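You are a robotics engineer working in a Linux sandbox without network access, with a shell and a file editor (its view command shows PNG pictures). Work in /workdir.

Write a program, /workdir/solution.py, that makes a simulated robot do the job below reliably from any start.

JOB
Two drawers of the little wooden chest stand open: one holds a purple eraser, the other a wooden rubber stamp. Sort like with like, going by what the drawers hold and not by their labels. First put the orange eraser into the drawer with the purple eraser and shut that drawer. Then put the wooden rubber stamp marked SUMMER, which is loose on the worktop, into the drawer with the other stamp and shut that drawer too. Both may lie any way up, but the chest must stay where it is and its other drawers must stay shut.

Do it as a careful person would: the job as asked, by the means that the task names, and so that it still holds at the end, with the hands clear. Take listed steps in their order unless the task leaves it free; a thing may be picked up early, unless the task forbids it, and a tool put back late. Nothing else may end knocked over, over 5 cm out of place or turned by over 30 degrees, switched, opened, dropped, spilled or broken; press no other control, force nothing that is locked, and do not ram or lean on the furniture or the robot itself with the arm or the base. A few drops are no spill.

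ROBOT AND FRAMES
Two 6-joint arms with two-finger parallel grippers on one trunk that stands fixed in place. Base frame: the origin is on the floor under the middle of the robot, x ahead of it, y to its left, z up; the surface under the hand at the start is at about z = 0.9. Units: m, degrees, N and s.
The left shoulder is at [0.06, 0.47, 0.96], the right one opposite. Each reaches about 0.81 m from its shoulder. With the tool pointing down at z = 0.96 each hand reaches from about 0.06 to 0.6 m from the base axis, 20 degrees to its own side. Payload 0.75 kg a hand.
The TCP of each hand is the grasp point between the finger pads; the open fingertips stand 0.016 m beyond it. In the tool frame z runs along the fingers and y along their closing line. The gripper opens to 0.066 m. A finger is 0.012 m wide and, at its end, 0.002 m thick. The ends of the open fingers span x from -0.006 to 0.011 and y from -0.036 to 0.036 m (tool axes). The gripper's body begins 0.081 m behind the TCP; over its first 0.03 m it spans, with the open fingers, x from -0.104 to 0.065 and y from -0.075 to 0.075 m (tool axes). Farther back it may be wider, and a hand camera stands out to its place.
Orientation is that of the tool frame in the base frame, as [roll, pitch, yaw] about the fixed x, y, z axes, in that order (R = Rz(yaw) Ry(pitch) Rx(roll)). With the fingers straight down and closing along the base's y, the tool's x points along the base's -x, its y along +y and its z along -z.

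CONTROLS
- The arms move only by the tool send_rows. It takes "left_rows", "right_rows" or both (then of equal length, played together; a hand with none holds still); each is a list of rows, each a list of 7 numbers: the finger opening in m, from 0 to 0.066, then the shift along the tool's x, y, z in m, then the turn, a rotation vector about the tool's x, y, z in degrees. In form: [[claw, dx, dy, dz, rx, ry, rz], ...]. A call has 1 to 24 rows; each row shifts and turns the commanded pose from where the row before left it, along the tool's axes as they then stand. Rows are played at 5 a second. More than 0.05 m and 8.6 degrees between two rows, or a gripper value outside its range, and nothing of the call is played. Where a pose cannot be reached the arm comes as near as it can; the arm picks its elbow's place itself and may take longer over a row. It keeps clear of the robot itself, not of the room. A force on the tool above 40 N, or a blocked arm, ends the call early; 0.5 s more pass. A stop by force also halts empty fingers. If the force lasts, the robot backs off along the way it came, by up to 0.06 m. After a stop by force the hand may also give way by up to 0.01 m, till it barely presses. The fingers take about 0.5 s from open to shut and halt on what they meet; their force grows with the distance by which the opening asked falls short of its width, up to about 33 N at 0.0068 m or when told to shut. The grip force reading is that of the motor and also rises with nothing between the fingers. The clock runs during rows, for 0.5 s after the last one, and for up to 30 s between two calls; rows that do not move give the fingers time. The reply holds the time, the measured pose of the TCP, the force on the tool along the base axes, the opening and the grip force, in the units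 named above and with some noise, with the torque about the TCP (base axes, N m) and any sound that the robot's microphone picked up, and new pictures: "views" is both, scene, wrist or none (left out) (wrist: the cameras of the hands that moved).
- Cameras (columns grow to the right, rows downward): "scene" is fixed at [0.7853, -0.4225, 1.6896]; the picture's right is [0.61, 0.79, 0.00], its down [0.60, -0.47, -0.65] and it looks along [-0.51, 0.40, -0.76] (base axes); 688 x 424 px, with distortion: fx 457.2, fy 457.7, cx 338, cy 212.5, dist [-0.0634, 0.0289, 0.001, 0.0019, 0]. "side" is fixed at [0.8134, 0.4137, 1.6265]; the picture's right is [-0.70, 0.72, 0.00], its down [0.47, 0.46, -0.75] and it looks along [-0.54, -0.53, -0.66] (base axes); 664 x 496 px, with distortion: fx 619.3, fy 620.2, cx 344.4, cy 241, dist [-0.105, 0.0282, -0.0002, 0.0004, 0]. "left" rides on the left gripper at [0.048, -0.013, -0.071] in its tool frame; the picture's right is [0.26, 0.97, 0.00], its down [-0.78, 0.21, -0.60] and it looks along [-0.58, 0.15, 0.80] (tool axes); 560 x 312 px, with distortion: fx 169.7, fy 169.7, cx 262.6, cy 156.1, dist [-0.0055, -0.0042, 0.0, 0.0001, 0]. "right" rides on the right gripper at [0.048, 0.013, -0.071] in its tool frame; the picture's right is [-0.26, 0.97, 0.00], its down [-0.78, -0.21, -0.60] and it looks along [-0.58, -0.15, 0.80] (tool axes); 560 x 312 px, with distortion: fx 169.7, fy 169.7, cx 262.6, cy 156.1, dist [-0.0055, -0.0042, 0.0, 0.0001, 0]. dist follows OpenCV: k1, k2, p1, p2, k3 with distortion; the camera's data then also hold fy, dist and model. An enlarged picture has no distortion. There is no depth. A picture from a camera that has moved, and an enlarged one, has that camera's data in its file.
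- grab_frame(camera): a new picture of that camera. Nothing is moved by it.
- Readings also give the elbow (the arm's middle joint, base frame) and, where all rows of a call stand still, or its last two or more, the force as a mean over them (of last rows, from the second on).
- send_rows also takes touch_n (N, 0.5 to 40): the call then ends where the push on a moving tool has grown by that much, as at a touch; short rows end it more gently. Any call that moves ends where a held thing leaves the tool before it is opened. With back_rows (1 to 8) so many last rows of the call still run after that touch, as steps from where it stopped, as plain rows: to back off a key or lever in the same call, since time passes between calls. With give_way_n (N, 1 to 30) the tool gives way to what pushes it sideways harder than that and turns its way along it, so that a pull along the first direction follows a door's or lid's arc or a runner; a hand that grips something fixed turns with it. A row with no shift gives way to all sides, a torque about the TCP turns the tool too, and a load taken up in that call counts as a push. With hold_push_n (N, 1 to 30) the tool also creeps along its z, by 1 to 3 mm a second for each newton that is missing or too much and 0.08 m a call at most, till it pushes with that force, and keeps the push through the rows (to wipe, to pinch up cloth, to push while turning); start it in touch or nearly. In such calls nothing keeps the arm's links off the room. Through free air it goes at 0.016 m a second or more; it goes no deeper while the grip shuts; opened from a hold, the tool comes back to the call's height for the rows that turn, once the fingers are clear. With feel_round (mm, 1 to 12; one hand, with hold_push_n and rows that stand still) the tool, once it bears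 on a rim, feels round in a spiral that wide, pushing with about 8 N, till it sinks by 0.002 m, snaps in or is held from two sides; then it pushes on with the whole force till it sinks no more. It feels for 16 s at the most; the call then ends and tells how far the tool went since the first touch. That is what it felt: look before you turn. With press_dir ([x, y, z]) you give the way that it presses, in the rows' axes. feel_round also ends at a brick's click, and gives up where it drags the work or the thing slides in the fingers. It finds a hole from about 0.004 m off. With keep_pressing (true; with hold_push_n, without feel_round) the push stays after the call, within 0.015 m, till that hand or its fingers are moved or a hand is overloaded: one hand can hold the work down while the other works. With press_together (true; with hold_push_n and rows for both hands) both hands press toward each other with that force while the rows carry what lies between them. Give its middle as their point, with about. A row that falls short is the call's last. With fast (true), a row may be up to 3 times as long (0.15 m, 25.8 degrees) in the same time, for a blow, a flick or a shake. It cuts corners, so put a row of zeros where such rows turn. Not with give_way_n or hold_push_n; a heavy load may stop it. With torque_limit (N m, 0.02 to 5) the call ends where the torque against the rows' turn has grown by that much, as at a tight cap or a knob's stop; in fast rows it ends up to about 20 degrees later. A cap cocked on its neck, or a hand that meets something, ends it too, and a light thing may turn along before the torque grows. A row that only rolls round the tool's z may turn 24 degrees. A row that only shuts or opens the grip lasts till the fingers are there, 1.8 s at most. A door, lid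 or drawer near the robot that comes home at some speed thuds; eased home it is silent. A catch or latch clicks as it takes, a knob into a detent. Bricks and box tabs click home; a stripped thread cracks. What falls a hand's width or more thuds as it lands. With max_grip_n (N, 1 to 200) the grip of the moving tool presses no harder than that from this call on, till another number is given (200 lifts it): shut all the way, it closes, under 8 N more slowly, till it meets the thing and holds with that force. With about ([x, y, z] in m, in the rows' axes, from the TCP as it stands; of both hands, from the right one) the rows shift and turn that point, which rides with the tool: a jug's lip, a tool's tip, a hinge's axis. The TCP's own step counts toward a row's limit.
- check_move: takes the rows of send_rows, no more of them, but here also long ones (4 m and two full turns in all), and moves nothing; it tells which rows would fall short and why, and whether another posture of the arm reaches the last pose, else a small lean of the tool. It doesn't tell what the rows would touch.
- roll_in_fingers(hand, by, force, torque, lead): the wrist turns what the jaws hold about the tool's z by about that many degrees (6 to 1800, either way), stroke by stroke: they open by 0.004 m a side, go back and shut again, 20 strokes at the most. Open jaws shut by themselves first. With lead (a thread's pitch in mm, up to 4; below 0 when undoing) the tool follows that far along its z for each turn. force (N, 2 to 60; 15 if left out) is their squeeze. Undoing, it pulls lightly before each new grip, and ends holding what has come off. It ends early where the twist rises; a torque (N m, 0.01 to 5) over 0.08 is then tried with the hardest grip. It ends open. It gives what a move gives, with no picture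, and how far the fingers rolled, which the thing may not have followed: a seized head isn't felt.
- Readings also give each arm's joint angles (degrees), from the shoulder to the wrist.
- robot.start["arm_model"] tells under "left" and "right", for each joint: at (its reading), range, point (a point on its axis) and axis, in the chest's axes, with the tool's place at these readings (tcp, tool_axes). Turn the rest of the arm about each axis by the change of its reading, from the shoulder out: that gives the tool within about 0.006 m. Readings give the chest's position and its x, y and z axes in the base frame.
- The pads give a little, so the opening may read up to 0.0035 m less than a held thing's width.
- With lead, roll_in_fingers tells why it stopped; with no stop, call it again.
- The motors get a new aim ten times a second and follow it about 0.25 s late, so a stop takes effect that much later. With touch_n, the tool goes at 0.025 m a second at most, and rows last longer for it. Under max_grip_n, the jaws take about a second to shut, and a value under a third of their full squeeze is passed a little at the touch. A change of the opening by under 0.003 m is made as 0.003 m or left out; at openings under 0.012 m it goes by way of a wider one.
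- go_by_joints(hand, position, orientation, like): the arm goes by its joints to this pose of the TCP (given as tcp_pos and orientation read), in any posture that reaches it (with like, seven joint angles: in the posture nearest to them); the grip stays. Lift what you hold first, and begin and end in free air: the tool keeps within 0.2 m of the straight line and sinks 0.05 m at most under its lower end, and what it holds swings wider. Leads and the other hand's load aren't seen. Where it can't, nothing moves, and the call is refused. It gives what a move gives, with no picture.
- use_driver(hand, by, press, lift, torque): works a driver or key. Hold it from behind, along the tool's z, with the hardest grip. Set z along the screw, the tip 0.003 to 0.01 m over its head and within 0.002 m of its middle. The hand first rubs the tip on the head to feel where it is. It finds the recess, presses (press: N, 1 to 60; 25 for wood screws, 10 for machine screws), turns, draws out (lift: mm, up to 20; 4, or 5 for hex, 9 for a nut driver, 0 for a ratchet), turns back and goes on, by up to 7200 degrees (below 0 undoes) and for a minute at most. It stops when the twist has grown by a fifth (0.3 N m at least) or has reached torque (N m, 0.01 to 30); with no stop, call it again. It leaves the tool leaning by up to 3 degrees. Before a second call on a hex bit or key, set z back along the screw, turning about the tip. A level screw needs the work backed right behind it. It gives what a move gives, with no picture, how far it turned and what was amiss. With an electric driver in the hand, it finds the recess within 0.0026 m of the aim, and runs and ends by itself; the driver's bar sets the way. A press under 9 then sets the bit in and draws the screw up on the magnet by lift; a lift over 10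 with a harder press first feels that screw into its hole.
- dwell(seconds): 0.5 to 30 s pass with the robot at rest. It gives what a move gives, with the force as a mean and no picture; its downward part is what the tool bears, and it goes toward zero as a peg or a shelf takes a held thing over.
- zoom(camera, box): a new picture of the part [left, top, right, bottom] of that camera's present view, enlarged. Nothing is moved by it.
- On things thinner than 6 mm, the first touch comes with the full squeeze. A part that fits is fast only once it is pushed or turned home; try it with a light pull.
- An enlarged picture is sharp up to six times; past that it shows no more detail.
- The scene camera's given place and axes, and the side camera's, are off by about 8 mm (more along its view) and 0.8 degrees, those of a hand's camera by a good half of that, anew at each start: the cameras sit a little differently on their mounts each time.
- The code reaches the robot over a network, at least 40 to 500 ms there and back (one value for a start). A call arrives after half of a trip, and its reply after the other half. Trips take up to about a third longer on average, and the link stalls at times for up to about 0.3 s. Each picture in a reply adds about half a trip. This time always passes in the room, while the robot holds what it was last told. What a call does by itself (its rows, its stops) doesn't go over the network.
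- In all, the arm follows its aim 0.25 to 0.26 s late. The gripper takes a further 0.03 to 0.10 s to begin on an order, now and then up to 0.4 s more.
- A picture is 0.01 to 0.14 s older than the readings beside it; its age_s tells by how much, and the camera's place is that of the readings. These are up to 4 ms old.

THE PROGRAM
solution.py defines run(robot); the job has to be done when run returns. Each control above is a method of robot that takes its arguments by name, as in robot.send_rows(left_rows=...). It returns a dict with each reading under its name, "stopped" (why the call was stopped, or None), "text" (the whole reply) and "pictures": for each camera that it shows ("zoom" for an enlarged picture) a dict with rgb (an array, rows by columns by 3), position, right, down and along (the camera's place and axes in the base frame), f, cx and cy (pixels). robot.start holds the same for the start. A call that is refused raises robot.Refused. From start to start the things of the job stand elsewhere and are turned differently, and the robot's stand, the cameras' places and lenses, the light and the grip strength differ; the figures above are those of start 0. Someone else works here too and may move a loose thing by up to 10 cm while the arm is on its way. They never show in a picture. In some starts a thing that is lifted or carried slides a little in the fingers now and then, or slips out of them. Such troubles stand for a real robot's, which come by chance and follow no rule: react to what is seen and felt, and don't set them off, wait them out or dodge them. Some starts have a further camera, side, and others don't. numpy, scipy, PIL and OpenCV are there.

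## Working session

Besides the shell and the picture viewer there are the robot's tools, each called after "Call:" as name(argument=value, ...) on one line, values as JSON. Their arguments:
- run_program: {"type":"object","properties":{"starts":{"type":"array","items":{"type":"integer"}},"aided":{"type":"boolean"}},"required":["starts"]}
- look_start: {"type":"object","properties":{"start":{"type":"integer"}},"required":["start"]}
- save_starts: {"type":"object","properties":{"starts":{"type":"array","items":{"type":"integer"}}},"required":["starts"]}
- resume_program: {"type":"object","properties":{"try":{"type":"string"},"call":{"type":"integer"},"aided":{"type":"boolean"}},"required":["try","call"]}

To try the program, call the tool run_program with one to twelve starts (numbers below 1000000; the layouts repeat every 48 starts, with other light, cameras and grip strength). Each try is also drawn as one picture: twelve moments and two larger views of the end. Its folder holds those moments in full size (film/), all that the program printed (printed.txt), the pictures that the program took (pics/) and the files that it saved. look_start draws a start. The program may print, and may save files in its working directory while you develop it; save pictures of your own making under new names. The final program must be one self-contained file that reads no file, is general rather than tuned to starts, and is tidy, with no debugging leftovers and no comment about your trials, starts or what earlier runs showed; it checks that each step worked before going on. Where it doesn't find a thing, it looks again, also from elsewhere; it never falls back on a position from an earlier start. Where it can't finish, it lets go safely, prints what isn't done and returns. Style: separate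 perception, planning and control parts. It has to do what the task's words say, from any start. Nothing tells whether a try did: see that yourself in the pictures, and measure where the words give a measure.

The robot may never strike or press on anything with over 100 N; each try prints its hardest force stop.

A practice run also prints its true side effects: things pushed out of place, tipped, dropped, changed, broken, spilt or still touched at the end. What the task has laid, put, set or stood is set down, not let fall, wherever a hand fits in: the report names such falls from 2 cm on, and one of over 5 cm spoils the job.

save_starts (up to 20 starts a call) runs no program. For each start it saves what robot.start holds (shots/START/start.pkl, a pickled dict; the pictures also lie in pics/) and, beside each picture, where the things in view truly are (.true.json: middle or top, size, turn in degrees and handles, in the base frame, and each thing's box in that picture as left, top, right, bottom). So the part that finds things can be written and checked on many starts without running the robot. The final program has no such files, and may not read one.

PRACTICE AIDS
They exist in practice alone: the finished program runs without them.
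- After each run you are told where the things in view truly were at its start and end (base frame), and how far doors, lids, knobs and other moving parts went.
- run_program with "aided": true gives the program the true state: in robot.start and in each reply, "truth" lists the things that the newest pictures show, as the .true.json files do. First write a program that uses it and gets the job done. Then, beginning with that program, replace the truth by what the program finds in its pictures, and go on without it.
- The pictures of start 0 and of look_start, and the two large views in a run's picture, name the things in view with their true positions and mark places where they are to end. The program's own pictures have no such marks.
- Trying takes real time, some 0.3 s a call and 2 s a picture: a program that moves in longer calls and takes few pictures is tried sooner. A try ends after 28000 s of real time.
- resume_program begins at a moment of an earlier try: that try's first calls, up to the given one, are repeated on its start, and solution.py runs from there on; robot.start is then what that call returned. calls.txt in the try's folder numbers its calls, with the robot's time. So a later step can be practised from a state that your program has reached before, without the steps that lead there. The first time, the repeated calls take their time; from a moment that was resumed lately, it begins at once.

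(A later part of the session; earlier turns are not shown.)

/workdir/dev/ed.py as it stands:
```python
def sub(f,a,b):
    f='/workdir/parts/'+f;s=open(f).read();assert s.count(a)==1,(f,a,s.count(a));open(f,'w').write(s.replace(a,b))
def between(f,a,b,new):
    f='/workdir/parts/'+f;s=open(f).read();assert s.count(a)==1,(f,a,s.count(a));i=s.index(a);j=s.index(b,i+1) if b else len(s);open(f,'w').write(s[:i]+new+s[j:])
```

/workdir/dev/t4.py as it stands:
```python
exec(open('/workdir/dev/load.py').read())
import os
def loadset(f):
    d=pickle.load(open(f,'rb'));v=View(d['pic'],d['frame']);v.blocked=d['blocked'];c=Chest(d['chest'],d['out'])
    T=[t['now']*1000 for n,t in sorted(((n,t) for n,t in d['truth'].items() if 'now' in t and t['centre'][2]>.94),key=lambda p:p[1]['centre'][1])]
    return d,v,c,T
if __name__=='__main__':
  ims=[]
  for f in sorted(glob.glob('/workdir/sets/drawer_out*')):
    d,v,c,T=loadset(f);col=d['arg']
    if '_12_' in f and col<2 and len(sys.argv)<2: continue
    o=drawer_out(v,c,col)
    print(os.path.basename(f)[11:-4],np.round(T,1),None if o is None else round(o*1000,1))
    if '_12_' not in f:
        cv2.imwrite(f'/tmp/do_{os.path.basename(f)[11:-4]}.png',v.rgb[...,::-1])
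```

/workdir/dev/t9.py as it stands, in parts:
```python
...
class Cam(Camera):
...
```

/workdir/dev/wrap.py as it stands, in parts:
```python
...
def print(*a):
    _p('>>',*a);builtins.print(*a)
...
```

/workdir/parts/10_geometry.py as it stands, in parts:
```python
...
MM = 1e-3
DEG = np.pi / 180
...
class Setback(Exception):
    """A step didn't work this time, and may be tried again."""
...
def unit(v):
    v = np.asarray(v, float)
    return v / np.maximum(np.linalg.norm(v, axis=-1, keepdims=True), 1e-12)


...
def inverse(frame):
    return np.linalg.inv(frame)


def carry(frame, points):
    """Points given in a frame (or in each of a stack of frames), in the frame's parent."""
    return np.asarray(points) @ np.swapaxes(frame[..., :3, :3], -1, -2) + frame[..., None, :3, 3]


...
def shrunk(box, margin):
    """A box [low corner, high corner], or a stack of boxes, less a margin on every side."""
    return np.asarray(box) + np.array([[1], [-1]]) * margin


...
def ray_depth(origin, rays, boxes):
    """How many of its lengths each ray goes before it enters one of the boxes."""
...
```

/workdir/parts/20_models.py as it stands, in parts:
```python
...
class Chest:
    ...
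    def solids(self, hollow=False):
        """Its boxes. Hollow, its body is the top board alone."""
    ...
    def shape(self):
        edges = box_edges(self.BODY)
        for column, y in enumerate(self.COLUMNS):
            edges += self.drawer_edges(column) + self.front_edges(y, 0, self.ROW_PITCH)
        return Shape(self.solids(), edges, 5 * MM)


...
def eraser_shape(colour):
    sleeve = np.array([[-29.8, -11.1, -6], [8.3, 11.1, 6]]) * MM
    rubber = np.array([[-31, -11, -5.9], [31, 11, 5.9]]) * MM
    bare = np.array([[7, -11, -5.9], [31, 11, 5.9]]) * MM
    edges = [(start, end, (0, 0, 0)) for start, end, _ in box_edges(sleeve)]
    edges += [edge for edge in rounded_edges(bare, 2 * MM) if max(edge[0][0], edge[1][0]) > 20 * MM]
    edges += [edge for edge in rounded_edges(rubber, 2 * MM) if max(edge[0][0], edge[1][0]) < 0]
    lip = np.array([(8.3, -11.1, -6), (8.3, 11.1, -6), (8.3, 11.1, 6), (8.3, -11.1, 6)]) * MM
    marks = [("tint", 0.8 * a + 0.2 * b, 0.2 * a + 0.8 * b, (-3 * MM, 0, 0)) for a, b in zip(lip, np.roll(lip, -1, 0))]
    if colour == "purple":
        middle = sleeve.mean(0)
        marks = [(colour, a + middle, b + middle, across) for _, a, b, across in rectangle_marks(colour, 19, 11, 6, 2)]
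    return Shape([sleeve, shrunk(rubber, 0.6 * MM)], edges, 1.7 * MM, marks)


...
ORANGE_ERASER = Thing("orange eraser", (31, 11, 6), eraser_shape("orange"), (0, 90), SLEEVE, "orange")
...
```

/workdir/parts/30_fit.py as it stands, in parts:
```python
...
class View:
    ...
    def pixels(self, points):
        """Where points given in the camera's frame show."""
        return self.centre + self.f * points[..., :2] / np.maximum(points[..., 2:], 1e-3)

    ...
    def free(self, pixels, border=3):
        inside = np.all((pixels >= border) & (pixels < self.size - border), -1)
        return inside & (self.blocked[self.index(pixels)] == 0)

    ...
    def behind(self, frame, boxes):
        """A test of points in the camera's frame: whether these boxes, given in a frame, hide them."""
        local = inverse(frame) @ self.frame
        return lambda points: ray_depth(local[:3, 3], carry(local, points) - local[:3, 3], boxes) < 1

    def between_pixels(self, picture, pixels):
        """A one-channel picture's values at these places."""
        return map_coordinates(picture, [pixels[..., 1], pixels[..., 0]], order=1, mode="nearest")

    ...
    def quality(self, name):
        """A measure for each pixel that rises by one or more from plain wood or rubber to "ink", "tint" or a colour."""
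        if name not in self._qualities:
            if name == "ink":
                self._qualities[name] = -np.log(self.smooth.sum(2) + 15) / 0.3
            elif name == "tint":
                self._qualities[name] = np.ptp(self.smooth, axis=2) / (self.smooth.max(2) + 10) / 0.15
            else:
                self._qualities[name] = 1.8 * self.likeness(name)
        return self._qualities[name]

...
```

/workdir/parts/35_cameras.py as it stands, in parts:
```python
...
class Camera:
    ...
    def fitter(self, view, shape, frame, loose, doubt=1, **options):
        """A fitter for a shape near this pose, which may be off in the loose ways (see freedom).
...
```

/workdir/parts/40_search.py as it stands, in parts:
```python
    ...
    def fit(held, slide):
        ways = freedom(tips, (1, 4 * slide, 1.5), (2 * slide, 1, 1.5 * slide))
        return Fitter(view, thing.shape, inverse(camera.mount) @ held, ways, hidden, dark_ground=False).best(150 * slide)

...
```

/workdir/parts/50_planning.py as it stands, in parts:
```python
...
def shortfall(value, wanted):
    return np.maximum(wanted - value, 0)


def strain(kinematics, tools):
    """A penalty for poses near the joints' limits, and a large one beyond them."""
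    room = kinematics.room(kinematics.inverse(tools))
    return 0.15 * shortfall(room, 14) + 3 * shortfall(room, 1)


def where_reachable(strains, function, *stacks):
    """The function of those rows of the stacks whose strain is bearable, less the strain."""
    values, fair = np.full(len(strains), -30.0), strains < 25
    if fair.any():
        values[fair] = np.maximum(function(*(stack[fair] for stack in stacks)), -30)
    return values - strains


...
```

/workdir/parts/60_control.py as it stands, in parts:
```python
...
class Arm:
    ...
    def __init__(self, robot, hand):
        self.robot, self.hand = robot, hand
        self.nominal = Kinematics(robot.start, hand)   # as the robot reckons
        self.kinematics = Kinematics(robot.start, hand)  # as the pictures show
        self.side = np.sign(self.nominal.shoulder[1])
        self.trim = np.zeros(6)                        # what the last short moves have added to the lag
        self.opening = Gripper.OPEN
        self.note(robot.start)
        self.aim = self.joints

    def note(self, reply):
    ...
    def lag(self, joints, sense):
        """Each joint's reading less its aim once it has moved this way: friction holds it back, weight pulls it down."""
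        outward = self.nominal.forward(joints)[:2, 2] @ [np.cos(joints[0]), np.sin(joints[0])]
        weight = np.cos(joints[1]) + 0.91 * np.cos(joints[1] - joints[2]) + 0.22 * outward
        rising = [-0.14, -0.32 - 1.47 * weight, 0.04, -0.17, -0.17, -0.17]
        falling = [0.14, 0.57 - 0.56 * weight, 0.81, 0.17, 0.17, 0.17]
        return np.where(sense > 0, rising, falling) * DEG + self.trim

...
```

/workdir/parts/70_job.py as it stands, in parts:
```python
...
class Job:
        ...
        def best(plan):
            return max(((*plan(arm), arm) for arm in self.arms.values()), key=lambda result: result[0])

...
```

```bash
cd /workdir && cat parts/70_job.py
```

```text
# =============================================================================
# The job
# =============================================================================

class Hold:
    """A thing in a hand. held is its pose in the tool frame, and taken what that was at first."""

    def __init__(self, arm, thing, frame):
        self.arm, self.thing = arm, thing
        self.held = self.taken = inverse(arm.tool) @ frame
        self.roll, self.half = thing.upright(frame)

    @property
    def grip(self):
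        """The tool's pose in the frame of the thing as it lay upright."""
        return inverse(self.held @ self.roll)

    @property
    def frame(self):
        return self.arm.tool @ self.held

    def is_gripped(self):
        return -5 * MM < self.arm.width - 2 * self.half[1] < 4 * MM


class Job:
    WORKTOP = (0.15, 0.72)
    TRIES = 12

    def __init__(self, robot):
        self.refused = robot.Refused
        self.arms = {hand: Arm(robot, hand) for hand in HANDS}
        self.cameras = {hand: HandCamera(robot, arm) for hand, arm in self.arms.items()}
        self.fixed = [FixedCamera(robot, name) for name in robot.start["pictures"] if name not in HANDS]
        self.chest = None
        self.residents = {}                            # what lay in the drawers: its column, its pose in the chest's frame
        self.places = {}                               # the pose of each loose thing that is known to lie somewhere
        self.clutter = None
        self.hold = None
        self.active = None                             # the arm that isn't parked
        self.way_back = []                             # poses that lead it out of a tight place, the last one first

    # ---- moving ----

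    def room(self, without=None):
        things = [(thing, self.chest.frame @ local) for thing, (_, local) in self.residents.items()]
        things += [(thing, frame) for thing, frame in self.places.items() if thing is not without]
        return Room(self.chest, things, self.clutter)

    def travel(self, arm, tool, without=None):
        """Takes an arm through free air, after parking the other one."""
        if self.active not in (None, arm):
            self.park()
        load = np.zeros((0, 3))
        if self.hold:
            load = carry(self.hold.held, box_frame_points(self.hold.thing.box(), 8 * MM))
        route = plan_route(arm.kinematics, self.room(without), arm.joints, arm.kinematics.inverse(tool),
                           max(arm.opening, arm.width), load)
        if route is None:
            raise Setback("no free way was found")
        self.active = arm
        arm.follow(route, 0.02 if self.hold else 0.035)

    def park(self):
        if self.active:
            self.travel(self.active, pose(self.active.nominal.shoulder + [0.2, 0, 0.2]) @ turn("y", -10) @ DOWN)
            self.active = None

    def enter(self, arm, tool, step=0.01):
        """Goes straight into a tight place, and remembers the way back."""
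        self.way_back.append(arm.tool)
        arm.line(tool, step)

    def withdraw(self):
        while self.way_back:
            self.active.line(self.way_back.pop())

    def point_at(self, target, distance, lean, azimuth, arms=None):
        """Brings a hand's camera to look at a place; gives the camera."""
        plans = {arm: plan_look(arm.kinematics, self.room(), target, distance, lean, azimuth)
                 for arm in arms or self.arms.values()}
        arm = max(plans, key=lambda arm: plans[arm][0] + 2 * (arm is self.active))
        if plans[arm][0] < -20:
            raise Setback("no hand can look there")
        arm.opening = Gripper.OPEN
        self.travel(arm, plans[arm][1])
        return self.cameras[arm.hand]

    def persist(self, step, *arguments):
        """Tries a step till it works, getting clear after each setback."""
        for attempt in range(self.TRIES):
            try:
                if attempt:
                    self.recover()
                return step(attempt, *arguments)
            except (Setback, self.refused) as setback:
                print(f"Trying again: {setback}.")
                reason = setback
        raise Failure(reason)

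    def recover(self):
        if self.hold and not self.hold.is_gripped():
            self.hold = None
        if self.active:
            self.withdraw()
            self.active.reset_aim()

    # ---- looking ----

    def prepare(self, arm):
        """Finds the hand's camera on its mount, with the fingers held up against the room's far side."""
        self.active = arm
        arm.reset_aim()
        for azimuth in (-20, 0, -35, 20):
            arm.opening = Gripper.OPEN
            self.travel(arm, shift(0.45, 0.33 * arm.side, 1.2) @ turn("z", azimuth * arm.side) @ turn("y", -65) @ DOWN)
            if self.cameras[arm.hand].find_mount():
                break
        self.park()

    def viewpoints(self):
        """Cameras to search with, one after the other: the fixed ones, then the hands' from several places."""
        self.park()
        yield from self.fixed
        places = [((0.42, y, TABLE_Z), 0.27, 20, 0) for y in (0.1, -0.2, 0.4, -0.55, 0.7)]
        if self.chest:
            before = carry(self.chest.frame, [(-0.06, 0, 0)])[0]
            places = [(before, 0.2, 45, azimuth) for azimuth in (0, 50, -50)] + places
        for place in places:
            try:
                yield self.point_at(*place)
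            except Setback:
                self.recover()

    def survey(self):
        for camera in self.viewpoints():
            self.chest = find_chest(camera)
            if self.chest:
                break
        else:
            raise Failure("the chest wasn't found")
        self.persist(self.inspect)

    def glance(self, attempt, things):
        """Notes what a fixed camera shows of these things, and of anything else that lies before the chest."""
        self.park()
        for camera in self.fixed[::-1]:
            register(camera, camera.look(self.chest.corners(0.04)), self.chest)
            view = camera.look()
            self.clutter = find_clutter(view, self.chest)
            for thing in things:
                frame = None if thing in self.places else self.search_worktop(camera, view, thing, 0.45)
                if frame is not None:
                    self.places[thing] = frame

    def inspect(self, attempt):
        """Sees how far the drawers stand out and what they hold."""
        middle = carry(self.chest.frame, [(-0.03, Chest.COLUMNS[np.argsort(self.chest.out)[1:]].mean(), 0.08)])[0]
        camera = self.point_at(middle, 0.15, (35, 28, 45)[attempt % 3], (0, 25, -25, 0)[attempt % 4])
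        view = camera.look(self.chest.corners(0.02))
        if not register(camera, view, self.chest):
            raise Setback("the chest doesn't show well")
        outs = [drawer_out(view, self.chest, column) for column in range(3)]
        self.chest.out = [old if new is None else new for old, new in zip(self.chest.out, outs)]
        view = camera.look(np.concatenate([self.chest.corners(0.01, k) for k in np.argsort(self.chest.out)[1:]]))
        register(camera, view, self.chest)
        residents = find_residents(camera, view, self.chest)
        if not residents:
            raise Setback("what the drawers hold doesn't show well")
        self.residents = {thing: (column, inverse(self.chest.frame) @ frame) for thing, (column, frame) in residents.items()}

    def search_worktop(self, camera, view, thing, reach):
        area = (self.WORKTOP, self.chest.frame[1, 3] + np.array([-reach, reach]))
        return find_thing(camera, view, thing, self.chest, area, TABLE_Z)

    def locate(self, thing):
        """Searches the worktop for a thing: about the chest first, then all over."""
        for reach in (0.45, 0.9):
            for camera in self.viewpoints():
                register(camera, camera.look(self.chest.corners(0.04)), self.chest)
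                frame = self.search_worktop(camera, camera.look(), thing, reach)
                if frame is not None:
                    return frame
        raise Failure(f"the {thing.name} wasn't found")

    def sight(self, camera, thing, loose):
        """Looks again at a thing from close by, and at the chest if that is near."""
        frame = self.places.pop(thing)
        if Room(self.chest).distance(frame[None], thing.corners)[0] < 50:
            register(camera, camera.look(self.chest.corners(0.02)), self.chest)
        frame = find_again(camera, thing, self.chest, frame, loose)
        if frame is None:
            raise Setback(f"the {thing.name} isn't where it was")
        self.places[thing] = frame

    def check_grip(self):
        if not self.hold.is_gripped():
            raise Setback(f"the {self.hold.thing.name} isn't in the hand")

    def look_past_hold(self, points):
        """Corrects the holding arm by the chest's edges about these points; tells whether they were found."""
        camera = self.cameras[self.hold.arm.hand]
        view = camera.look(points)
        return register(camera, view, self.chest, view.behind(self.hold.frame, [self.hold.thing.box(2 * MM)]))

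    def watch_hold(self):
        """Looks at the held thing; gives how far it is seen to have slid in the fingers."""
        self.check_grip()
        hold, camera = self.hold, self.cameras[self.hold.arm.hand]
        view = camera.look(carry(hold.frame, box_corners(hold.thing.box(0.015))))
        held = find_held(camera, view, hold.thing, [hold.held, hold.taken], view.behind(self.chest.frame, self.chest.solids()))
        if held is None:
            return 0
        slid = np.linalg.norm(carry(held, hold.thing.corners) - carry(hold.held, hold.thing.corners), axis=1).max()
        hold.held = held
        return slid

    # ---- picking and putting ----

    def berth(self, resident, half):
        column, local = self.residents[resident]
        return Berth(self.chest, column, carry(local, resident.corners), half)

    def plan_pick(self, thing, resident, may_stage):
        """The arm, the grasp and its row for the next move of a thing; and where to set it down first, if at all."""
        roll, half = thing.upright(self.places[thing])
        frame, room, grasp, berth = self.places[thing] @ roll, self.room(thing), Grasp(half), self.berth(resident, half)

        def best(plan):
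            return max(((*plan(arm), arm) for arm in self.arms.values()), key=lambda result: result[0])

        score, row, arm = best(lambda arm: plan_stowing(arm.kinematics, room, grasp, berth, frame))
        if score < 2.5 and (may_stage or score < -3):
            ideal, last_row, last_arm = best(lambda arm: plan_stowing(arm.kinematics, room, grasp, berth, None))
            if ideal > max(score + 0.8, -3):
                def staging(arm):
                    def more(x, frames):
                        grips = grasp.tools(x)
                        taking = grasp.either_way(arm.kinematics, room, np.broadcast_to(frame, grips.shape), grips)[0]
                        again = grasp.either_way(last_arm.kinematics, room, frames, grasp.tools(last_row[None]))[0]
                        return taking + again - grasp.cost(x)
                    return plan_staging(arm.kinematics, room, self.chest, grasp, grasp.tools, grasp.bounds, more)

                value, spot, staging_row, staging_arm = best(staging)
                if value > min(score - ideal, -3):
                    return staging_arm, grasp, staging_row, spot
        if score < -3:
            raise Failure(f"no hand can take the {thing.name} to its drawer")
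        return arm, grasp, row, None

    def pick(self, thing, arm, grasp, row):
        camera, roll, room = self.cameras[arm.hand], thing.upright(self.places[thing])[0], self.room(thing)
        grip = grasp.tools(row[None])
        planned, flip = grasp.either_way(arm.kinematics, room, (self.places[thing] @ roll)[None], grip)

        def tool():
            frame = self.places[thing] @ roll @ flip
            if grasp.on_level(arm.kinematics, room, frame, frame @ grip)[0] < planned[0] - 3:
                raise Setback(f"the {thing.name} lies otherwise than it seemed to")
            return (frame @ grip)[0]

        arm.opening = grasp.opening
        self.travel(arm, backed(tool(), grasp.STAND_OFF))
        self.sight(camera, thing, 8)
        self.enter(arm, backed(tool(), 0.028), 0.015)
        arm.settle(backed(tool(), 0.028), 2 * MM)
        self.sight(camera, thing, 2)
        self.enter(arm, tool(), 0.006)
        arm.settle(tool(), 1.5 * MM)
        arm.grip(0)
        hold = Hold(arm, thing, self.places.pop(thing))
        hold.roll = roll @ flip[0]
        if not hold.is_gripped():
            arm.grip(grasp.opening)
            raise Setback(f"the fingers missed the {thing.name}")
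        self.hold = hold
        clearances, ways = grasp.ways_out(room, (hold.frame @ hold.roll)[None], arm.tool[None])
        drawn_out = shift(z=3 * MM) @ pose(0.06 * ways[np.argmax(np.minimum(clearances[:, 0], [9, 8])), 0]) @ arm.tool
        self.way_back = [drawn_out, blend(shift(z=3 * MM) @ arm.tool, drawn_out, 0.1)]
        self.withdraw()

    def let_go(self, opening):
        hold, self.hold = self.hold, None
        hold.arm.grip(opening)
        self.places[hold.thing] = hold.frame
        self.withdraw()

    def set_down(self, spot=None):
        """Sets the held thing down on the free worktop."""
        hold, arm, grasp = self.hold, self.hold.arm, Grasp(self.hold.half)
        if spot is None:
            spot = plan_staging(arm.kinematics, self.room(), self.chest, grasp, lambda x: hold.grip, [], lambda x, f: 0)[1]
        self.travel(arm, backed(spot @ hold.grip, 0.05))
        self.watch_hold()
        self.look_past_hold(None)
        tool = shift(z=2.5 * MM) @ spot @ hold.grip
        self.enter(arm, tool, 0.006)
        arm.settle(tool, 2 * MM)
        self.let_go(grasp.opening)

    def lower(self, berth, row):
        """Lowers the held thing to its place in a drawer, looking at every stage; tells whether it got there.

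        If the thing slides in the fingers, the hand goes back up.
        """
        hold, arm = self.hold, self.hold.arm
        drawer, rise = self.chest.corners(0.025, berth.column), berth.rise(berth.poses(row[None]))[0]
        over_rim = rise - 13 * MM
        for height, step, within in ((rise, 0.01, 3 * MM), (over_rim, 0.005, 1.1 * MM), (over_rim / 2, 0.005, 1.3 * MM),
                                     (0, 0.005, 1.3 * MM)):
            arm.line(berth.tool(row, height, hold.grip), step)
            self.way_back[1:] = [shift(z=rise - height) @ arm.tool]
            if height > 0 and self.watch_hold() > 2.5 * MM:
                arm.line(self.way_back.pop())
                return False
            if not self.look_past_hold(drawer) and height >= over_rim:
                raise Setback("the drawer doesn't show well")
            arm.settle(berth.tool(row, height, hold.grip), within)
            if arm.miss(berth.tool(row, height, hold.grip)) > 4 * MM:
                raise Setback("the hand didn't come to its place at the drawer")
        self.check_grip()
        return True

    def put_in(self, resident):
        """Takes the held thing over the resident's drawer from the front, lowers it and lets go."""
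        hold, arm, row = self.hold, self.hold.arm, None
        berth = self.berth(resident, hold.half)
        self.watch_hold()
        for _ in range(6):
            score, row = plan_release(arm.kinematics, self.room(), berth, hold.grip, row)
            if score < -2:
                break
            if not self.way_back:
                self.travel(arm, shift(-0.08) @ berth.tool(row, berth.rise(berth.poses(row[None]))[0] + 0.01, hold.grip))
                self.way_back = [arm.tool]
                self.watch_hold()
                self.look_past_hold(self.chest.corners(0.025, berth.column))
            if self.lower(berth, row):
                del self.way_back[0]
                return self.let_go(berth.release)
        self.withdraw()
        self.set_down()
        raise Setback(f"the {hold.thing.name} sat badly in the hand")

    def lies_in_drawer(self, thing, resident):
        """Looks whether a thing that was let go in the resident's drawer lies in it, below the rim."""
        column, frame = self.residents[resident][0], self.places.pop(thing)
        flat = shift(*frame[:2, 3], TABLE_Z + Chest.FLOOR) @ turn("z", heading(frame))
        guesses = [shift(z=-7 * MM) @ frame] + [flat @ shift(z=thing.upright(rest)[1][2]) @ rest for rest in thing.rests]
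        middle = self.chest.corners(0, column).mean(0)
        for lean, azimuth in ((20, 0), (25, 40), (25, -40)):
            camera = self.point_at(middle, 0.12, lean, azimuth)
            view = camera.look(self.chest.corners(0.025, column))
            if register(camera, view, self.chest):
                frame = find_in_drawer(camera, view, thing, self.chest, guesses, ((8, 8, 8), (4, 4, 3)))
                if frame is not None:
                    self.places[thing] = frame
                    return carry(inverse(self.chest.frame) @ frame, thing.corners)[:, 2].max() < Chest.CEILING - MM
        return False

    def stow(self, attempt, thing, resident):
        for round_ in range(3):
            if not self.hold:
                if thing not in self.places:
                    self.places[thing] = self.locate(thing)
                arm, grasp, row, spot = self.plan_pick(thing, resident, may_stage=round_ == 0)
                self.pick(thing, arm, grasp, row)
                if spot is not None:
                    self.set_down(spot)
                    continue
            self.put_in(resident)
            if self.lies_in_drawer(thing, resident):
                return
            break
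        raise Setback(f"the {thing.name} isn't in its drawer")

    # ---- shutting ----

    def measure_drawer(self, column):
        """Looks how far a drawer stands out."""
        front = carry(self.chest.frame, [(-self.chest.out[column], Chest.COLUMNS[column], Chest.KNOB_Z)])[0]
        for lean, azimuth in ((25, 0), (35, 30), (35, -30)):
            camera = self.point_at(front, 0.09, lean, azimuth)
            if follow_chest(camera, camera.look(self.chest.corners(0.02)), self.chest, column):
                view = camera.look(self.chest.corners(0.01, column))
                follow_chest(camera, view, self.chest, column)
                out = drawer_out(view, self.chest, column)
                if out is not None:
                    self.chest.out[column] = out
                    return out
        raise Setback("the drawer's front doesn't show well")

    def take_knob(self, column):
        """Grips a drawer's knob; gives the arm."""
        plans = {arm: plan_push(arm.kinematics, self.chest, column, Chest.KNOB_OPENING) for arm in self.arms.values()}
        arm = max(plans, key=lambda arm: plans[arm][0] + 0.5 * (arm is self.active))
        if plans[arm][0] < -3:
            raise Failure("no hand can take the drawer's knob")
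        camera, grip = self.cameras[arm.hand], shift(-self.chest.out[column]) @ plans[arm][1]
        arm.opening = Chest.KNOB_OPENING
        self.travel(arm, backed(self.chest.frame @ grip, 0.04))
        if not register(camera, camera.look(self.chest.corners(0.02)), self.chest):
            raise Setback("the chest doesn't show well")
        self.enter(arm, self.chest.frame @ grip)
        arm.settle(self.chest.frame @ grip, 1.5 * MM)
        arm.grip(0)
        if abs(arm.width - 2 * Chest.KNOB_RADIUS) > 4 * MM:
            arm.grip(Chest.KNOB_OPENING)
            raise Setback("the fingers missed the knob")
        return arm

    def push_home(self, arm, column, moment):
        """Pushes a drawer home by its gripped knob, in strokes. The chest is light, so the hand bears down on it,
        with a moment about its front edge that is too small to tip it."""
        start, out, lead = self.chest.frame, self.chest.out[column], 0
        home = shift(out) @ inverse(start) @ arm.tool
        watchers = [camera for camera in self.fixed if register(camera, camera.look(self.chest.corners(0.03)), self.chest)]
        watcher = (watchers + [self.cameras[arm.hand]])[0]

        def tool(out):
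            return self.chest.frame @ shift(-out) @ home

        def force(ahead, down):
            return self.chest.frame[:3, :3] @ [ahead, 0, -down]

        for _ in range(12):
            goal = max(out - 0.02, 6 * MM) if out > 9 * MM else -1.5 * MM
            down = min(moment / (out + 0.013), 12)
            arm.push(tool(out - lead), tool(goal - lead), force(3.5, down), 4 * MM if goal > 0 else 0.6 * MM)
            follow_chest(watcher, watcher.look(self.chest.corners(0.03)), self.chest, column)
            out = self.chest.out[column] = max(home[0, 3] - (inverse(self.chest.frame) @ arm.tool)[0, 3], 0)
            slid = (inverse(start) @ self.chest.frame)[0, 3]
            if slid > 8 * MM:
                arm.push(tool(out), tool(out + slid), force(-2, 0), 2 * MM)
                raise Setback("the chest slid with the drawer")
            if goal < 0 and out < 1 * MM:
                break
            lead = np.clip(lead + out - goal, -4 * MM, 4 * MM)
        arm.push(tool(out - lead - 0.5 * MM), tool(out - lead - 0.6 * MM), force(2, 0), 1 * MM)

    def shut(self, attempt, column):
        if attempt == 0 or self.measure_drawer(column) > Chest.SHUT:
            arm = self.take_knob(column)
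            try:
                self.push_home(arm, column, min(0.5 + 0.1 * attempt, 0.8))
            finally:
                arm.grip(Chest.KNOB_OPENING)
                self.way_back = [backed(arm.tool, 0.04)]
            self.withdraw()
            if self.measure_drawer(column) > Chest.SHUT:
                raise Setback("the drawer isn't shut")

    # ---- the whole ----

    def run(self):
        steps = [(ORANGE_ERASER, PURPLE_ERASER), (LOOSE_STAMP, OTHER_STAMP)]
        left = [text for thing, resident in steps
                for text in (f"put the {thing.name} with the {resident.name}", f"shut the {resident.name}'s drawer")]
        try:
            for arm in self.arms.values():
                self.prepare(arm)
            self.survey()
            for k, (thing, resident) in enumerate(steps):
                self.persist(self.glance, [loose for loose, _ in steps[k:]])
                self.persist(self.stow, thing, resident)
                print("Done:", left.pop(0))
                self.places.clear()
                self.persist(self.shut, self.residents.pop(resident)[0])
                print("Done:", left.pop(0))
        except (Failure, Setback, self.refused) as failure:
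            print(f"Giving up, as {failure}. Not done: {'; '.join(left)}.")
        try:
            self.persist(self.finish)
        except Failure as failure:
            print(f"The hands aren't parked, as {failure}.")

    def finish(self, attempt):
        self.recover()
        if self.hold:
            self.set_down()
        self.park()


def run(robot):
    Job(robot).run()
```

```bash
cd /workdir && cat dev/wrap.py dev/ed.py dev/load.py dev/build.sh dev/t3.py dev/t9.py dev/dump2.py; ls runs | tail -20; ls sets | wc -l; df -h /workdir | tail -1
```

```text
# ---- dev wrapper ----
import pickle, time, sys, traceback, builtins
np.set_printoptions(suppress=True,linewidth=200,precision=1)
_LOG=open('log.txt','w')
def _p(*a):builtins.print(*a,file=_LOG,flush=True)
def print(*a):
    _p('>>',*a);builtins.print(*a)
class _Rec:
    def __init__(s,r):s.r=r;s.start=r.start;s.Refused=r.Refused;s.log=[];s.truth={};s.note(r.start)
    def note(s,x):
        for t in x.get('truth') or []:
            n=t['name']
            if n=='eraser':
                if 'purple' not in s.truth and t['centre'][2]>.95 and len(s.log)<25:s.truth['purple']=t
                p=s.truth.get('purple')
                if p and abs(t['centre'][1]-p['centre'][1])<.004 and abs(t['centre'][2]-.964)<.002 and abs(abs(t['yaw'])-90)<8 and t['centre'][0]>p['centre'][0]-.006:n='purple'
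            s.truth[n]=t
    def __getattr__(s,n):
        def f(**k):
            try:x=getattr(s.r,n)(**k)
            except s.Refused as e:
                s.log.append((n,k,str(e)));_p('   REFUSED',n,e);raise
            s.log.append((n,k,x));s.note(x)
            if n=='send_rows':
                if x['stopped']:_p('   STOP call',len(s.log),x['stopped'],x['left_force'],x['right_force'])
                snd=[l for l in x['text'].split('\n') if any(w in l for w in('sound','heard','reach','short','thud','click'))]
                if snd:_p('   TEXT',len(s.log),snd)
            return x
        return f
_N=[0];_TN={'orange eraser':'eraser','purple eraser':'purple','SUMMER stamp':'summer stamp','other stamp':'school stamp'}
def _terr(thing,frame):
    t=_R.truth.get(_TN[thing.name]);c=_R.truth.get('trim chest')
    if t is None or c is None or frame is None or _J[0].chest is None:return ''
    C=pose(c['centre'])@turn('z',c['yaw']+90)@shift(-.055,0,-.052);f=C@inverse(_J[0].chest.frame)@frame
    return f" ERR {(f[:3,3]-t['centre'])*1000} yaw{(heading(f)-t['yaw']+90)%180-90:.0f} T({t['tilt']})"
def _draw(ft,fit,name):
    v=ft.view;im=v.rgb[...,::-1].astype(np.uint8).copy();im[v.blocked>0]=im[v.blocked>0]//2+np.array([40,0,0],np.uint8)
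    P,N,K=ft.samples(fit.frame)
    if len(P):
        U=v.pixels(carry(fit.frame,P));o,s=ft.edges_near(U,N,K,2)
        for u,a,b in zip(U,o,s):cv2.circle(im,tuple(int(x) for x in np.rint(u)),1,(0,200,0) if b and abs(a)<1 else (0,0,255),-1)
    cv2.imwrite(f'{name}.jpg',im)
_fits=[]
_ob=Fitter.best
def _best(self,*a):
    f=_ob(self,*a);_fits.append((self,f));return f
Fitter.best=_best
def _fmt(x):
    if isinstance(x,Chest):return f'chest {_fmt(x.frame)} out {np.array(x.out)*1000}'
    if isinstance(x,Fit):return f'fit {x.share:.2f}/{x.count:.0f}'
    if isinstance(x,np.ndarray) and x.shape==(4,4):return f'{x[:3,3]*1000} rpy{Rotation.from_matrix(x[:3,:3]).as_euler("xyz",degrees=True).round()}'
    if isinstance(x,dict):return str({getattr(k,"name",k):_fmt(v) for k,v in x.items()})
    if isinstance(x,tuple):return ' '.join(_fmt(v) for v in x)
    if isinstance(x,(Arm,Camera,Thing)):return getattr(x,'hand',None) or x.name
    if isinstance(x,np.ndarray):return str(np.where(np.abs(x)<.1,x*1000,x))
    if isinstance(x,float):return f'{x:.4f}'
    return str(x) if isinstance(x,(int,bool,np.bool_,np.integer,str,type(None))) else ''
def _perc(name):
    g=globals()[name]
    def f(*a,**k):
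        n=len(_fits);cam=a[0] if isinstance(a[0],Camera) else None;tip=lambda:cam.frame@(inverse(cam.mount)@pose(Gripper.TIP) if hasattr(cam,'mount') else np.eye(4));b=tip() if cam else None
        r=g(*a,**k);s='';e=''
        if len(_fits)>n:
            ft,fit=max(_fits[n:],key=lambda p:p[1].merit);_N[0]+=1;tag=f'f{_N[0]:03d}_{name}';_draw(ft,fit,tag)
            s=f'f{_N[0]} mk {fit.marks:.2f} sh {fit.share:.2f} n {fit.count:.0f} su {fit.surprise:.1f}';del _fits[n:];c=tip()
            if name!='find_held':s+=f' corr {(c-b)[:3,3]*1000} {gap(b,c)[1]/DEG:.1f}'
        if name=='follow_chest':e=' '+_fmt(a[2].frame)
        if name in('find_thing','find_in_drawer'):e=_terr(a[2],r)
        if name=='find_again':e=_terr(a[1],r)
        if name=='find_held' and r is not None:e=_terr(a[2],cam.arm.tool@r)
        if name=='drawer_out':e=' T'+str([round(t['now']*1000) for n,t in sorted(((n,t) for n,t in _R.truth.items() if 'now' in t and t['centre'][2]>.95),key=lambda p:p[1]['centre'][1])])+' chest'+str(_R.truth.get('trim chest',{}).get('centre'))
        _p(f'  [{len(_R.log)}] {name} {cam.name if cam else ""} {s} ->',_fmt(r)+e);return r
    globals()[name]=f
for _n in('find_chest','register','find_thing','find_again','find_in_drawer','find_held','drawer_out','follow_chest'):_perc(_n)
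def _step(cls,name,show=False):
    if not hasattr(cls,name):return
    g=getattr(cls,name)
    def f(self,*a,**k):
        if not show:_p(f'[{len(_R.log)}] {name}',' '.join(_fmt(x) for x in a))
        r=g(self,*a,**k)
        if show:_p(f'[{len(_R.log)}] {name} ->',_fmt(r))
        return r
    setattr(cls,name,f)
for _n in('inspect','glance','locate','lower','pick','set_down','put_in','let_go','lies_in_drawer','shut'):_step(Job,_n)
_step(Job,'plan_pick',True);_step(HandCamera,'find_mount',True)
def _plan(name):
    g=globals()[name]
    def f(*a,**k):
        r=g(*a,**k);_p(f'  {name} {r[0]:.1f}',_fmt(r[1]));return r
    globals()[name]=f
for _n in('plan_stowing','plan_release','plan_staging','plan_push'):_plan(_n)
_ol=Arm.line
def _line(self,tool,*a,**k):
    _ol(self,tool,*a,**k);_p(f'    [{len(_R.log)}] line e{(carry(self.tool,Gripper.TIP[None])-carry(tool,Gripper.TIP[None]))[0]*1000} F{np.round(self.reply[self.hand+"_force"])} w{self.width*1000:.1f} b{self.joints[2]/DEG:.0f}')
Arm.line=_line
def _tr():
    c=_R.truth.get('trim chest')
    if c is None:return ''
    d=[round(t['now']*1000,1) for n,t in sorted(((n,t) for n,t in _R.truth.items() if 'now' in t and t['centre'][2]>.94),key=lambda p:p[1]['centre'][1])]
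    return f"T{d[:2]} ch{np.array(c['centre'])*1000} y{c['yaw']:.0f} t{c['tilt']}"
_op=Arm.push
def _push(self,a,b,F,st):
    _op(self,a,b,F,st);_p(f'    [{len(_R.log)}] push',_tr(),'ff',F,'e',(self.tool-b)[:3,3]*1000,'F',np.array(self.reply[self.hand+'_force']),f'w{self.width*1000:.1f}')
Arm.push=_push
_J=[None];_oi=Job.__init__
def _init(self,r):_J[0]=self;_oi(self,r)
Job.__init__=_init
_run=run
def run(robot):
    global _R
    _R=_Rec(robot);t=time.process_time()
    try:_run(_R)
    except Exception:_p(traceback.format_exc());raise
    finally:
        pickle.dump((robot.start,_R.log),open('rec.pkl','wb'));print('cpu',round(time.process_time()-t),'calls',len(_R.log))
def sub(f,a,b):
    f='/workdir/parts/'+f;s=open(f).read();assert s.count(a)==1,(f,a,s.count(a));open(f,'w').write(s.replace(a,b))
def between(f,a,b,new):
    f='/workdir/parts/'+f;s=open(f).read();assert s.count(a)==1,(f,a,s.count(a));i=s.index(a);j=s.index(b,i+1) if b else len(s);open(f,'w').write(s[:i]+new+s[j:])
import glob,sys,pickle,time,json
sys.path.insert(0,'/workdir/dev')
from mont import mont
for _f in sorted(glob.glob('/workdir/parts/*.py')): exec(compile(open(_f).read(),_f,'exec'))
np.set_printoptions(suppress=True,linewidth=170)
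def toolof(r,h): return pose(r[h+'_tcp_pos'],Rotation.from_euler('xyz',r[h+'_orientation'],degrees=True).as_matrix())
def draw(view,fitter,frame,sc=1,col=(0,0,255),im=None):
    if im is None:
        im=view.rgb[...,::-1].astype(np.uint8).copy();im[view.blocked>0]=im[view.blocked>0]//2+np.array([40,0,0],np.uint8)
        im=cv2.resize(im,None,fx=sc,fy=sc,interpolation=cv2.INTER_CUBIC)
    P,N,K=fitter.samples(frame)
    if len(P):
        U=view.pixels(carry(frame,P));o,s=fitter.edges_near(U,N,K,2)
        for u,a,b in zip(U,o,s):cv2.circle(im,tuple(int(v) for v in np.rint((u+.5)*sc-.5)),1,(0,200,0) if b and abs(a)<1 else col,-1)
    return im
#!/bin/bash
cd /workdir; cat parts/*.py > solution.py; [ "$1" = dev ] && cat dev/wrap.py >> solution.py; python -m py_compile solution.py
exec(open('/workdir/dev/load.py').read())
def truth(s):
    T={}
    for c in('scene','side','left','right'):
        for t in json.load(open(f'shots/{s}/pics/000_{c}.true.json'))['things']:
            if 'centre' in t and not(t['name']=='eraser' and t['centre'][2]>.93):T[t['name']]=t
    return T
for s in [int(a) for a in sys.argv[1:]] or range(48):
    st=pickle.load(open(f'shots/{s}/start.pkl','rb'));T=truth(s);g=T['gems drawer']['centre'];ch=Chest(shift(g[0]+.027,g[1],.9),[.075,.075,0])
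    K={h:Kinematics(st,h) for h in HANDS};line=f'{s:2d} {g[0]+.027:.3f} {g[1]:5.2f}';t0=time.time()
    F={n:pose(T[n]['centre'])@turn('z',T[n]['yaw']) for n in('eraser','summer stamp')}
    for col,th,n,res in((0,ORANGE_ERASER,'eraser',PURPLE_ERASER),(1,LOOSE_STAMP,'summer stamp',OTHER_STAMP)):
        rf=shift(-.005,Chest.COLUMNS[col],.058+res.half[2])@turn('z',90)
        things=[(res,ch.frame@rf)]+([(LOOSE_STAMP,F['summer stamp'])] if col==0 else [])
        room=Room(ch,things);gr=Grasp(th.half);be=Berth(ch,col,carry(rf,res.corners),th.half)
        P={h:plan_stowing(K[h],room,gr,be,F[n]) for h in HANDS};h=max(P,key=lambda h:P[h][0]);v,x=P[h]
        G=gr.tools(x[None])[0];v2,y=plan_release(K[h],room,be,G);fr=be.poses(y[None])
        line+=f' | {h[0]} {v:5.1f} g{x[0]:4.0f}{x[1]*1e3:4.0f} rel {v2:4.1f} ypr{y[2]:5.0f}{y[3]:4.0f}{y[4]:4.0f} m {be.margin(fr)[0]:.1f} h {room.hand(ch.frame@fr@G,gr.width+.004)[0]:.1f} d{(fr[0,2,3]-.058-th.half[2])*1e3:3.0f} b{K[h].inverse(ch.frame@fr[0]@G)[2]/DEG:3.0f}'
        if v<2.5:
            I={h:plan_stowing(K[h],room,gr,be,None)[0] for h in HANDS};line+=f' ideal l{I["left"]:.1f} r{I["right"]:.1f}'
        def room_at(o):
            out=list(ch.out);out[col]=o;return Room(Chest(ch.frame,out))
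        if 0:line+=' push '+'/'.join(f'{plan_push(K[h],room_at,ch,col)[0]:.1f}' for h in HANDS)
        ch.out[col]=0
    print(line,f'{time.time()-t0:.0f}s',flush=True)
exec(open('/workdir/dev/t4.py').read().split("if __name__")[0])
class Cam(Camera):
    DRIFT=0
    def __init__(s,d):s.frame=d['frame'];s.w=d['ways'];s.spread=np.eye(s.w.shape[1])
    def twists(s):return s.w
    def adjust(s,c):s.frame=twisted(s.frame,s.w@c)
def mont2(ims,n):
    while len(ims)%n: ims.append(ims[0]*0)
    cv2.imwrite('/tmp/m.png',np.vstack([np.hstack(ims[i:i+n]) for i in range(0,len(ims),n)]))
def rect(v,F,thing,txt,col):
    xs,ys=np.meshgrid(np.arange(-34,34,.5),np.arange(-20,20,.5));G=F@thing.upright(F)[0];P=np.stack([xs*MM,-ys*MM,0*xs+thing.half[2]],-1)
    U=v.pixels(carry(G,P.reshape(-1,3))).reshape(xs.shape+(2,)).astype(np.float32) if 0 else v.project(carry(G,P.reshape(-1,3))).reshape(xs.shape+(2,)).astype(np.float32)
    im=cv2.remap(v.rgb,U[...,0],U[...,1],cv2.INTER_LINEAR)[...,::-1].astype(np.uint8).copy()
    cv2.rectangle(im,(30,29),(106,51),col,1);cv2.putText(im,txt,(2,10),0,.33,(0,255,255));return im
if __name__=='__main__':
  thing=LOOSE_STAMP if sys.argv[1]=='S' else ORANGE_ERASER;ims=[];G=[];B=[]
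  for f in sorted(glob.glob(f'/workdir/sets/fit{sys.argv[1]}*')):
    d,v,c,T=loadset(f)
    if d['k']:continue
    cam=Cam(d);hid=v.behind(c.frame,c.solids())
    fits=[cam.fitter(v,thing.shape,g,d['loose'],hidden=hid).best(150) for g in d['guesses']];fit=max(fits,key=lambda f:f.merit)
    F=v.frame@fit.frame;t=d['truth'].get('summer stamp' if thing is LOOSE_STAMP else 'eraser');good=t is not None and np.linalg.norm(F[:2,3]-t['centre'][:2])<.04
    (G if good else B).append((round(fit.marks,2),round(fit.share,2),int(fit.count),os.path.basename(f)[14:-4],round(F[2,2])))
    if good:ims.append(rect(v,F,thing,f'{os.path.basename(f)[14:-4]} {fit.marks:.2f} {F[2,2]:.0f}',(0,255,0)))
  fm=lambda L:' '.join(f'{a[3]}:{a[0]:.2f}/{a[1]:.2f}/{a[2]}/{a[4]}' for a in L)
  print('good low',fm(sorted(G)[:14]));print('bad high',fm(sorted(B)[::-1][:10]));mont2(ims,10)
# replays runs, dumping every stamp fit -> sets/stamp_*.pkl
import sys,os,pickle,glob,numpy as np
src=open('/workdir/dev/replay.py').read();exec(src[src.index('class End'):src.index('def replay')])
os.makedirs('/tmp/smoke',exist_ok=True);os.chdir('/tmp/smoke')
for spec in sys.argv[1:]:
    run,upto=spec.split(':');G={'__name__':'s'};exec(open(f'/workdir/runs/{run}/solution.py').read(),G);R=Fake(run,int(upto))
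    g=G['fit_thing']
    def f(cam,v,thing,c,frames,loose,*a,g=g,**k):
        d=dict(pic=R.log[R.n-1][2]['pictures']['zoom'],frame=v.frame,blocked=v.blocked,chest=c.frame,out=list(c.out),truth=dict(G['_R'].truth),guesses=frames,loose=loose,cam=cam.name,ways=cam.twists()@np.linalg.cholesky(cam.spread),thing=thing.name,k=k)
        r=g(cam,v,thing,c,frames,loose,*a,**k);d['result']=r;d['after']=v.frame
        if thing.name in('SUMMER stamp','orange eraser'):pickle.dump(d,open(f'/workdir/sets/fit{thing.name[0]}_{run}_{R.n}.pkl','wb'))
        return r
    G['fit_thing']=f
    try:G['run'](R)
    except End:pass
015_start28
015_start3
015_start63
016_start48
016_start50
016_start58
017_start49
017_start51
017_start52
017_start53
017_start56
017_start62
017_start65
017_start67
018_start101
018_start104
018_start115
018_start91
018_start93
018_start97
233
/dev/vda        252G  4.2G   77G   6% /
```

```bash
cd /workdir && git status 2>/dev/null | head -1; cp -r parts /tmp/parts_018 && cat > /tmp/e1.py <<'EOF'
exec(open('/workdir/dev/ed.py').read())
sub('60_control.py','''                self.aim = self.joints
                raise Setback(f"the {self.hand} arm {self.reply''','''                self.aim = self.joints - (self.lag(self.joints, 1) + self.lag(self.joints, -1)) / 2
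                raise Setback(f"the {self.hand} arm {self.reply''')
between('50_planning.py','def strain(','def where_reachable','''def strain(kinematics, tools):
    """A penalty for poses with the arm stretched or near its joints' limits, and a large one beyond them."""
    joints = kinematics.inverse(tools)
    room = kinematics.room(joints)
    return 0.15 * shortfall(room, 14) + 3 * shortfall(room, 1) + 0.12 * shortfall(joints[..., 2] / DEG, 36)


def tightness(clearance):
    """A penalty for a small clearance, which grows fast where the hand might touch."""
    return shortfall(clearance, 7) + 2 * shortfall(clearance, 2)


''')
sub('20_models.py','''    marks = [("tint", 0.8 * a + 0.2 * b, 0.2 * a + 0.8 * b, (-3 * MM, 0, 0)) for a, b in zip(lip, np.roll(lip, -1, 0))]''',
'''    marks = [(quality, 0.8 * a + 0.2 * b, 0.2 * a + 0.8 * b, (-3 * MM, 0, 0))
             for a, b in zip(lip, np.roll(lip, -1, 0)) for quality in ("tint", "ink")]''')
sub('30_fit.py','''-np.log(self.smooth.sum(2) + 15) / 0.3''','''-np.log(self.smooth[..., 2] + 5) / 0.3''')
EOF
python dev/t9.py o; python dev/t9.py S; python /tmp/e1.py; echo; python dev/t9.py o;  python dev/t9.py S; cat shots/3/pics/000_scene.true.json | python -c "
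import json,sys
for t in json.load(sys.stdin)['things']:
    if 'stamp' in t['name'] or 'eraser' in t['name']:print(t)"
```

```text
good low 52_22:0.57/0.27/48/0 49_31:0.58/0.61/107/1 49_25:0.61/0.73/128/1 49_20:0.63/0.42/54/1 56_22:0.68/0.85/149/1 51_57:0.72/0.75/132/1 51_52:0.77/0.80/140/1 51_22:0.78/0.76/135/1 56_28:0.78/0.78/138/1 51_27:0.80/0.64/112/1 58_28:0.90/0.80/121/1 58_22:0.91/0.80/123/1 56_16:0.92/0.76/89/1 48_19:0.93/0.61/99/1
bad high 65_19:0.91/0.21/32/0 51_16:0.50/0.42/42/0 65_20:0.15/0.50/100/1
good low 49_169:-0.01/0.91/78/-1 49_173:-0.01/0.95/82/-1 51_172:0.02/0.21/26/-1 49_194:0.02/0.98/61/-1 49_191:0.02/0.98/85/-1 51_140:0.05/0.18/9/-1 67_138:0.07/0.33/20/0 51_158:0.62/0.17/27/1 67_120:0.63/0.53/50/1 49_167:0.65/0.43/69/1 67_130:0.69/0.78/26/1 67_114:0.73/0.57/83/1 51_144:0.78/0.62/100/1 51_179:0.78/0.62/101/1
bad high 51_173:0.48/0.30/27/1 65_137:0.32/0.39/32/1 51_138:0.31/0.66/79/1 58_99:0.22/0.80/69/-1 53_118:0.07/0.62/84/0 50_72:0.05/0.49/31/-1 51_174:0.05/0.25/27/1 49_111:0.04/0.77/39/-1 53_126:0.04/0.59/42/-1 53_146:0.04/0.57/41/-1

good low 52_22:0.49/0.24/42/1 49_20:0.52/0.42/54/1 56_22:0.53/0.85/149/1 49_31:0.59/0.61/107/1 49_25:0.65/0.73/128/1 56_28:0.65/0.78/138/1 51_27:0.67/0.64/112/1 51_57:0.70/0.75/132/1 51_22:0.70/0.76/135/1 51_52:0.77/0.80/140/1 50_23:0.78/0.73/117/1 48_21:0.85/0.76/124/1 58_28:0.87/0.80/121/1 58_22:0.94/0.80/123/1
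bad high 65_19:0.81/0.21/32/0 51_16:0.50/0.42/42/0 65_20:0.26/0.49/93/1
good low 49_169:-0.01/0.91/78/-1 49_173:-0.01/0.95/82/-1 51_172:0.02/0.21/26/-1 49_194:0.02/0.98/61/-1 49_191:0.02/0.98/85/-1 51_140:0.05/0.18/9/-1 67_138:0.07/0.33/20/0 51_158:0.54/0.17/27/1 49_167:0.61/0.43/69/1 67_120:0.63/0.53/50/1 67_130:0.69/0.78/26/1 67_114:0.73/0.57/83/1 51_144:0.78/0.62/100/1 51_179:0.78/0.62/101/1
bad high 51_173:0.49/0.30/27/1 51_138:0.33/0.66/79/1 65_137:0.25/0.39/32/1 58_99:0.22/0.80/69/-1 51_174:0.08/0.25/27/1 53_118:0.07/0.62/84/0 50_72:0.05/0.49/31/-1 49_111:0.04/0.77/39/-1 53_126:0.04/0.59/42/-1 53_146:0.04/0.57/41/-1
{'name': 'eraser', 'centre': [0.461, -0.113, 0.906], 'size': [0.062, 0.022, 0.012], 'yaw': 129.0, 'tilt': 0, 'foot_top_z': [0.9, 0.912], 'box': [340, 308, 367, 339]}
{'name': 'summer stamp', 'centre': [0.462, 0.293, 0.913], 'size': [0.054, 0.028, 0.026], 'yaw': -14.0, 'tilt': 0, 'foot_top_z': [0.9, 0.926], 'box': [534, 257, 559, 285]}
{'name': 'school stamp', 'centre': [0.59, 0.1, 0.971], 'size': [0.054, 0.028, 0.026], 'yaw': -90.0, 'tilt': 0, 'foot_top_z': [0.958, 0.984], 'box': [484, 316, 513, 327]}
{'name': 'eraser', 'centre': [0.59, 0.022, 0.964], 'size': [0.062, 0.022, 0.012], 'yaw': -90.0, 'tilt': 0, 'foot_top_z': [0.958, 0.969]}
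```

```bash
cd /workdir && python dev/t9.py o >/dev/null; python -c "
import cv2;im=cv2.imread('/tmp/m.png');print(im.shape)"
```

```text
(320, 1360, 3)
```

View /tmp/m.png

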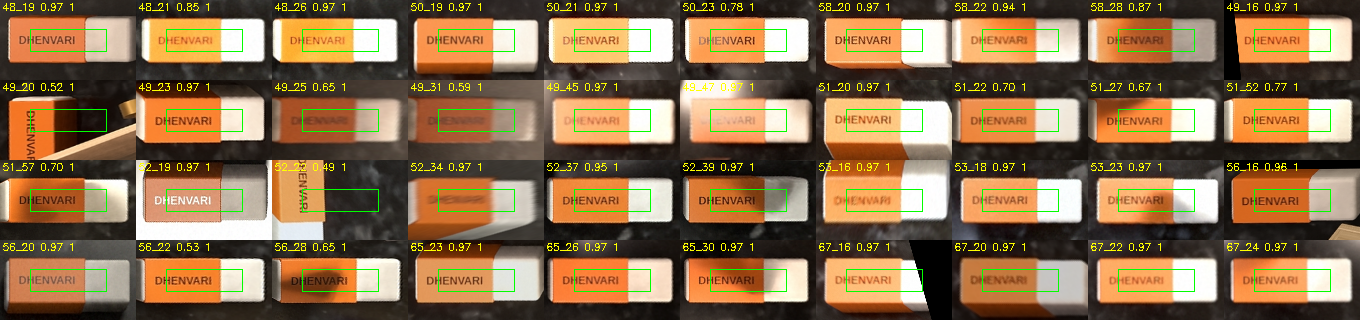

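```bash
cd /workdir && cat > /tmp/t.py <<'EOF'
exec(open('/workdir/dev/t9.py').read().split("if __name__")[0])
thing=ORANGE_ERASER
for n in('56_22','51_22','49_25','49_31','51_27','56_28','65_19','51_16'):
    f=glob.glob(f'/workdir/sets/fito*start{n}.pkl')[0]
    d,v,c,T=loadset(f);cam=Cam(d);hid=v.behind(c.frame,c.solids())
    fits=[cam.fitter(v,thing.shape,g,d['loose'],hidden=hid).best(150) for g in d['guesses']];fit=max(fits,key=lambda f:f.merit)
    eye=inverse(fit.frame)[:3,3];s=f'{n} eye {unit(eye).round(2)} '
    for k,(q,P) in enumerate(thing.shape.marks):
        px=v.pixels(carry(fit.frame,P.reshape(-1,3))).reshape(-1,6,2)
        sh=v.free(px).all(1)&(np.linalg.norm(px[:,1]-px[:,4],axis=1)>2)&(ray_depth(eye,P[:,1]-eye,shrunk(thing.shape.boxes,.2*MM))>1)
        if sh.any():
            val=v.between_pixels(v.quality(q),px[sh]).mean(0);s+=f' | {k//2}{q} {sh.mean():.1f} {(val[:3]-val[3:]).mean():.2f}'
    print(s)
EOF
python /tmp/t.py
```

```text
Traceback (most recent call last):
  File "/tmp/t.py", line 1, in <module>
    exec(open('/workdir/dev/t9.py').read().split("if __name__")[0])
    ~~~~^^^^^^^^^^^^^^^^^^^^^^^^^^^^^^^^^^^^^^^^^^^^^^^^^^^^^^^^^^^
  File "<string>", line 1
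    exec(open('/workdir/dev/t4.py').read().split("
                                                 ^
SyntaxError: unterminated string literal (detected at line 1)
```

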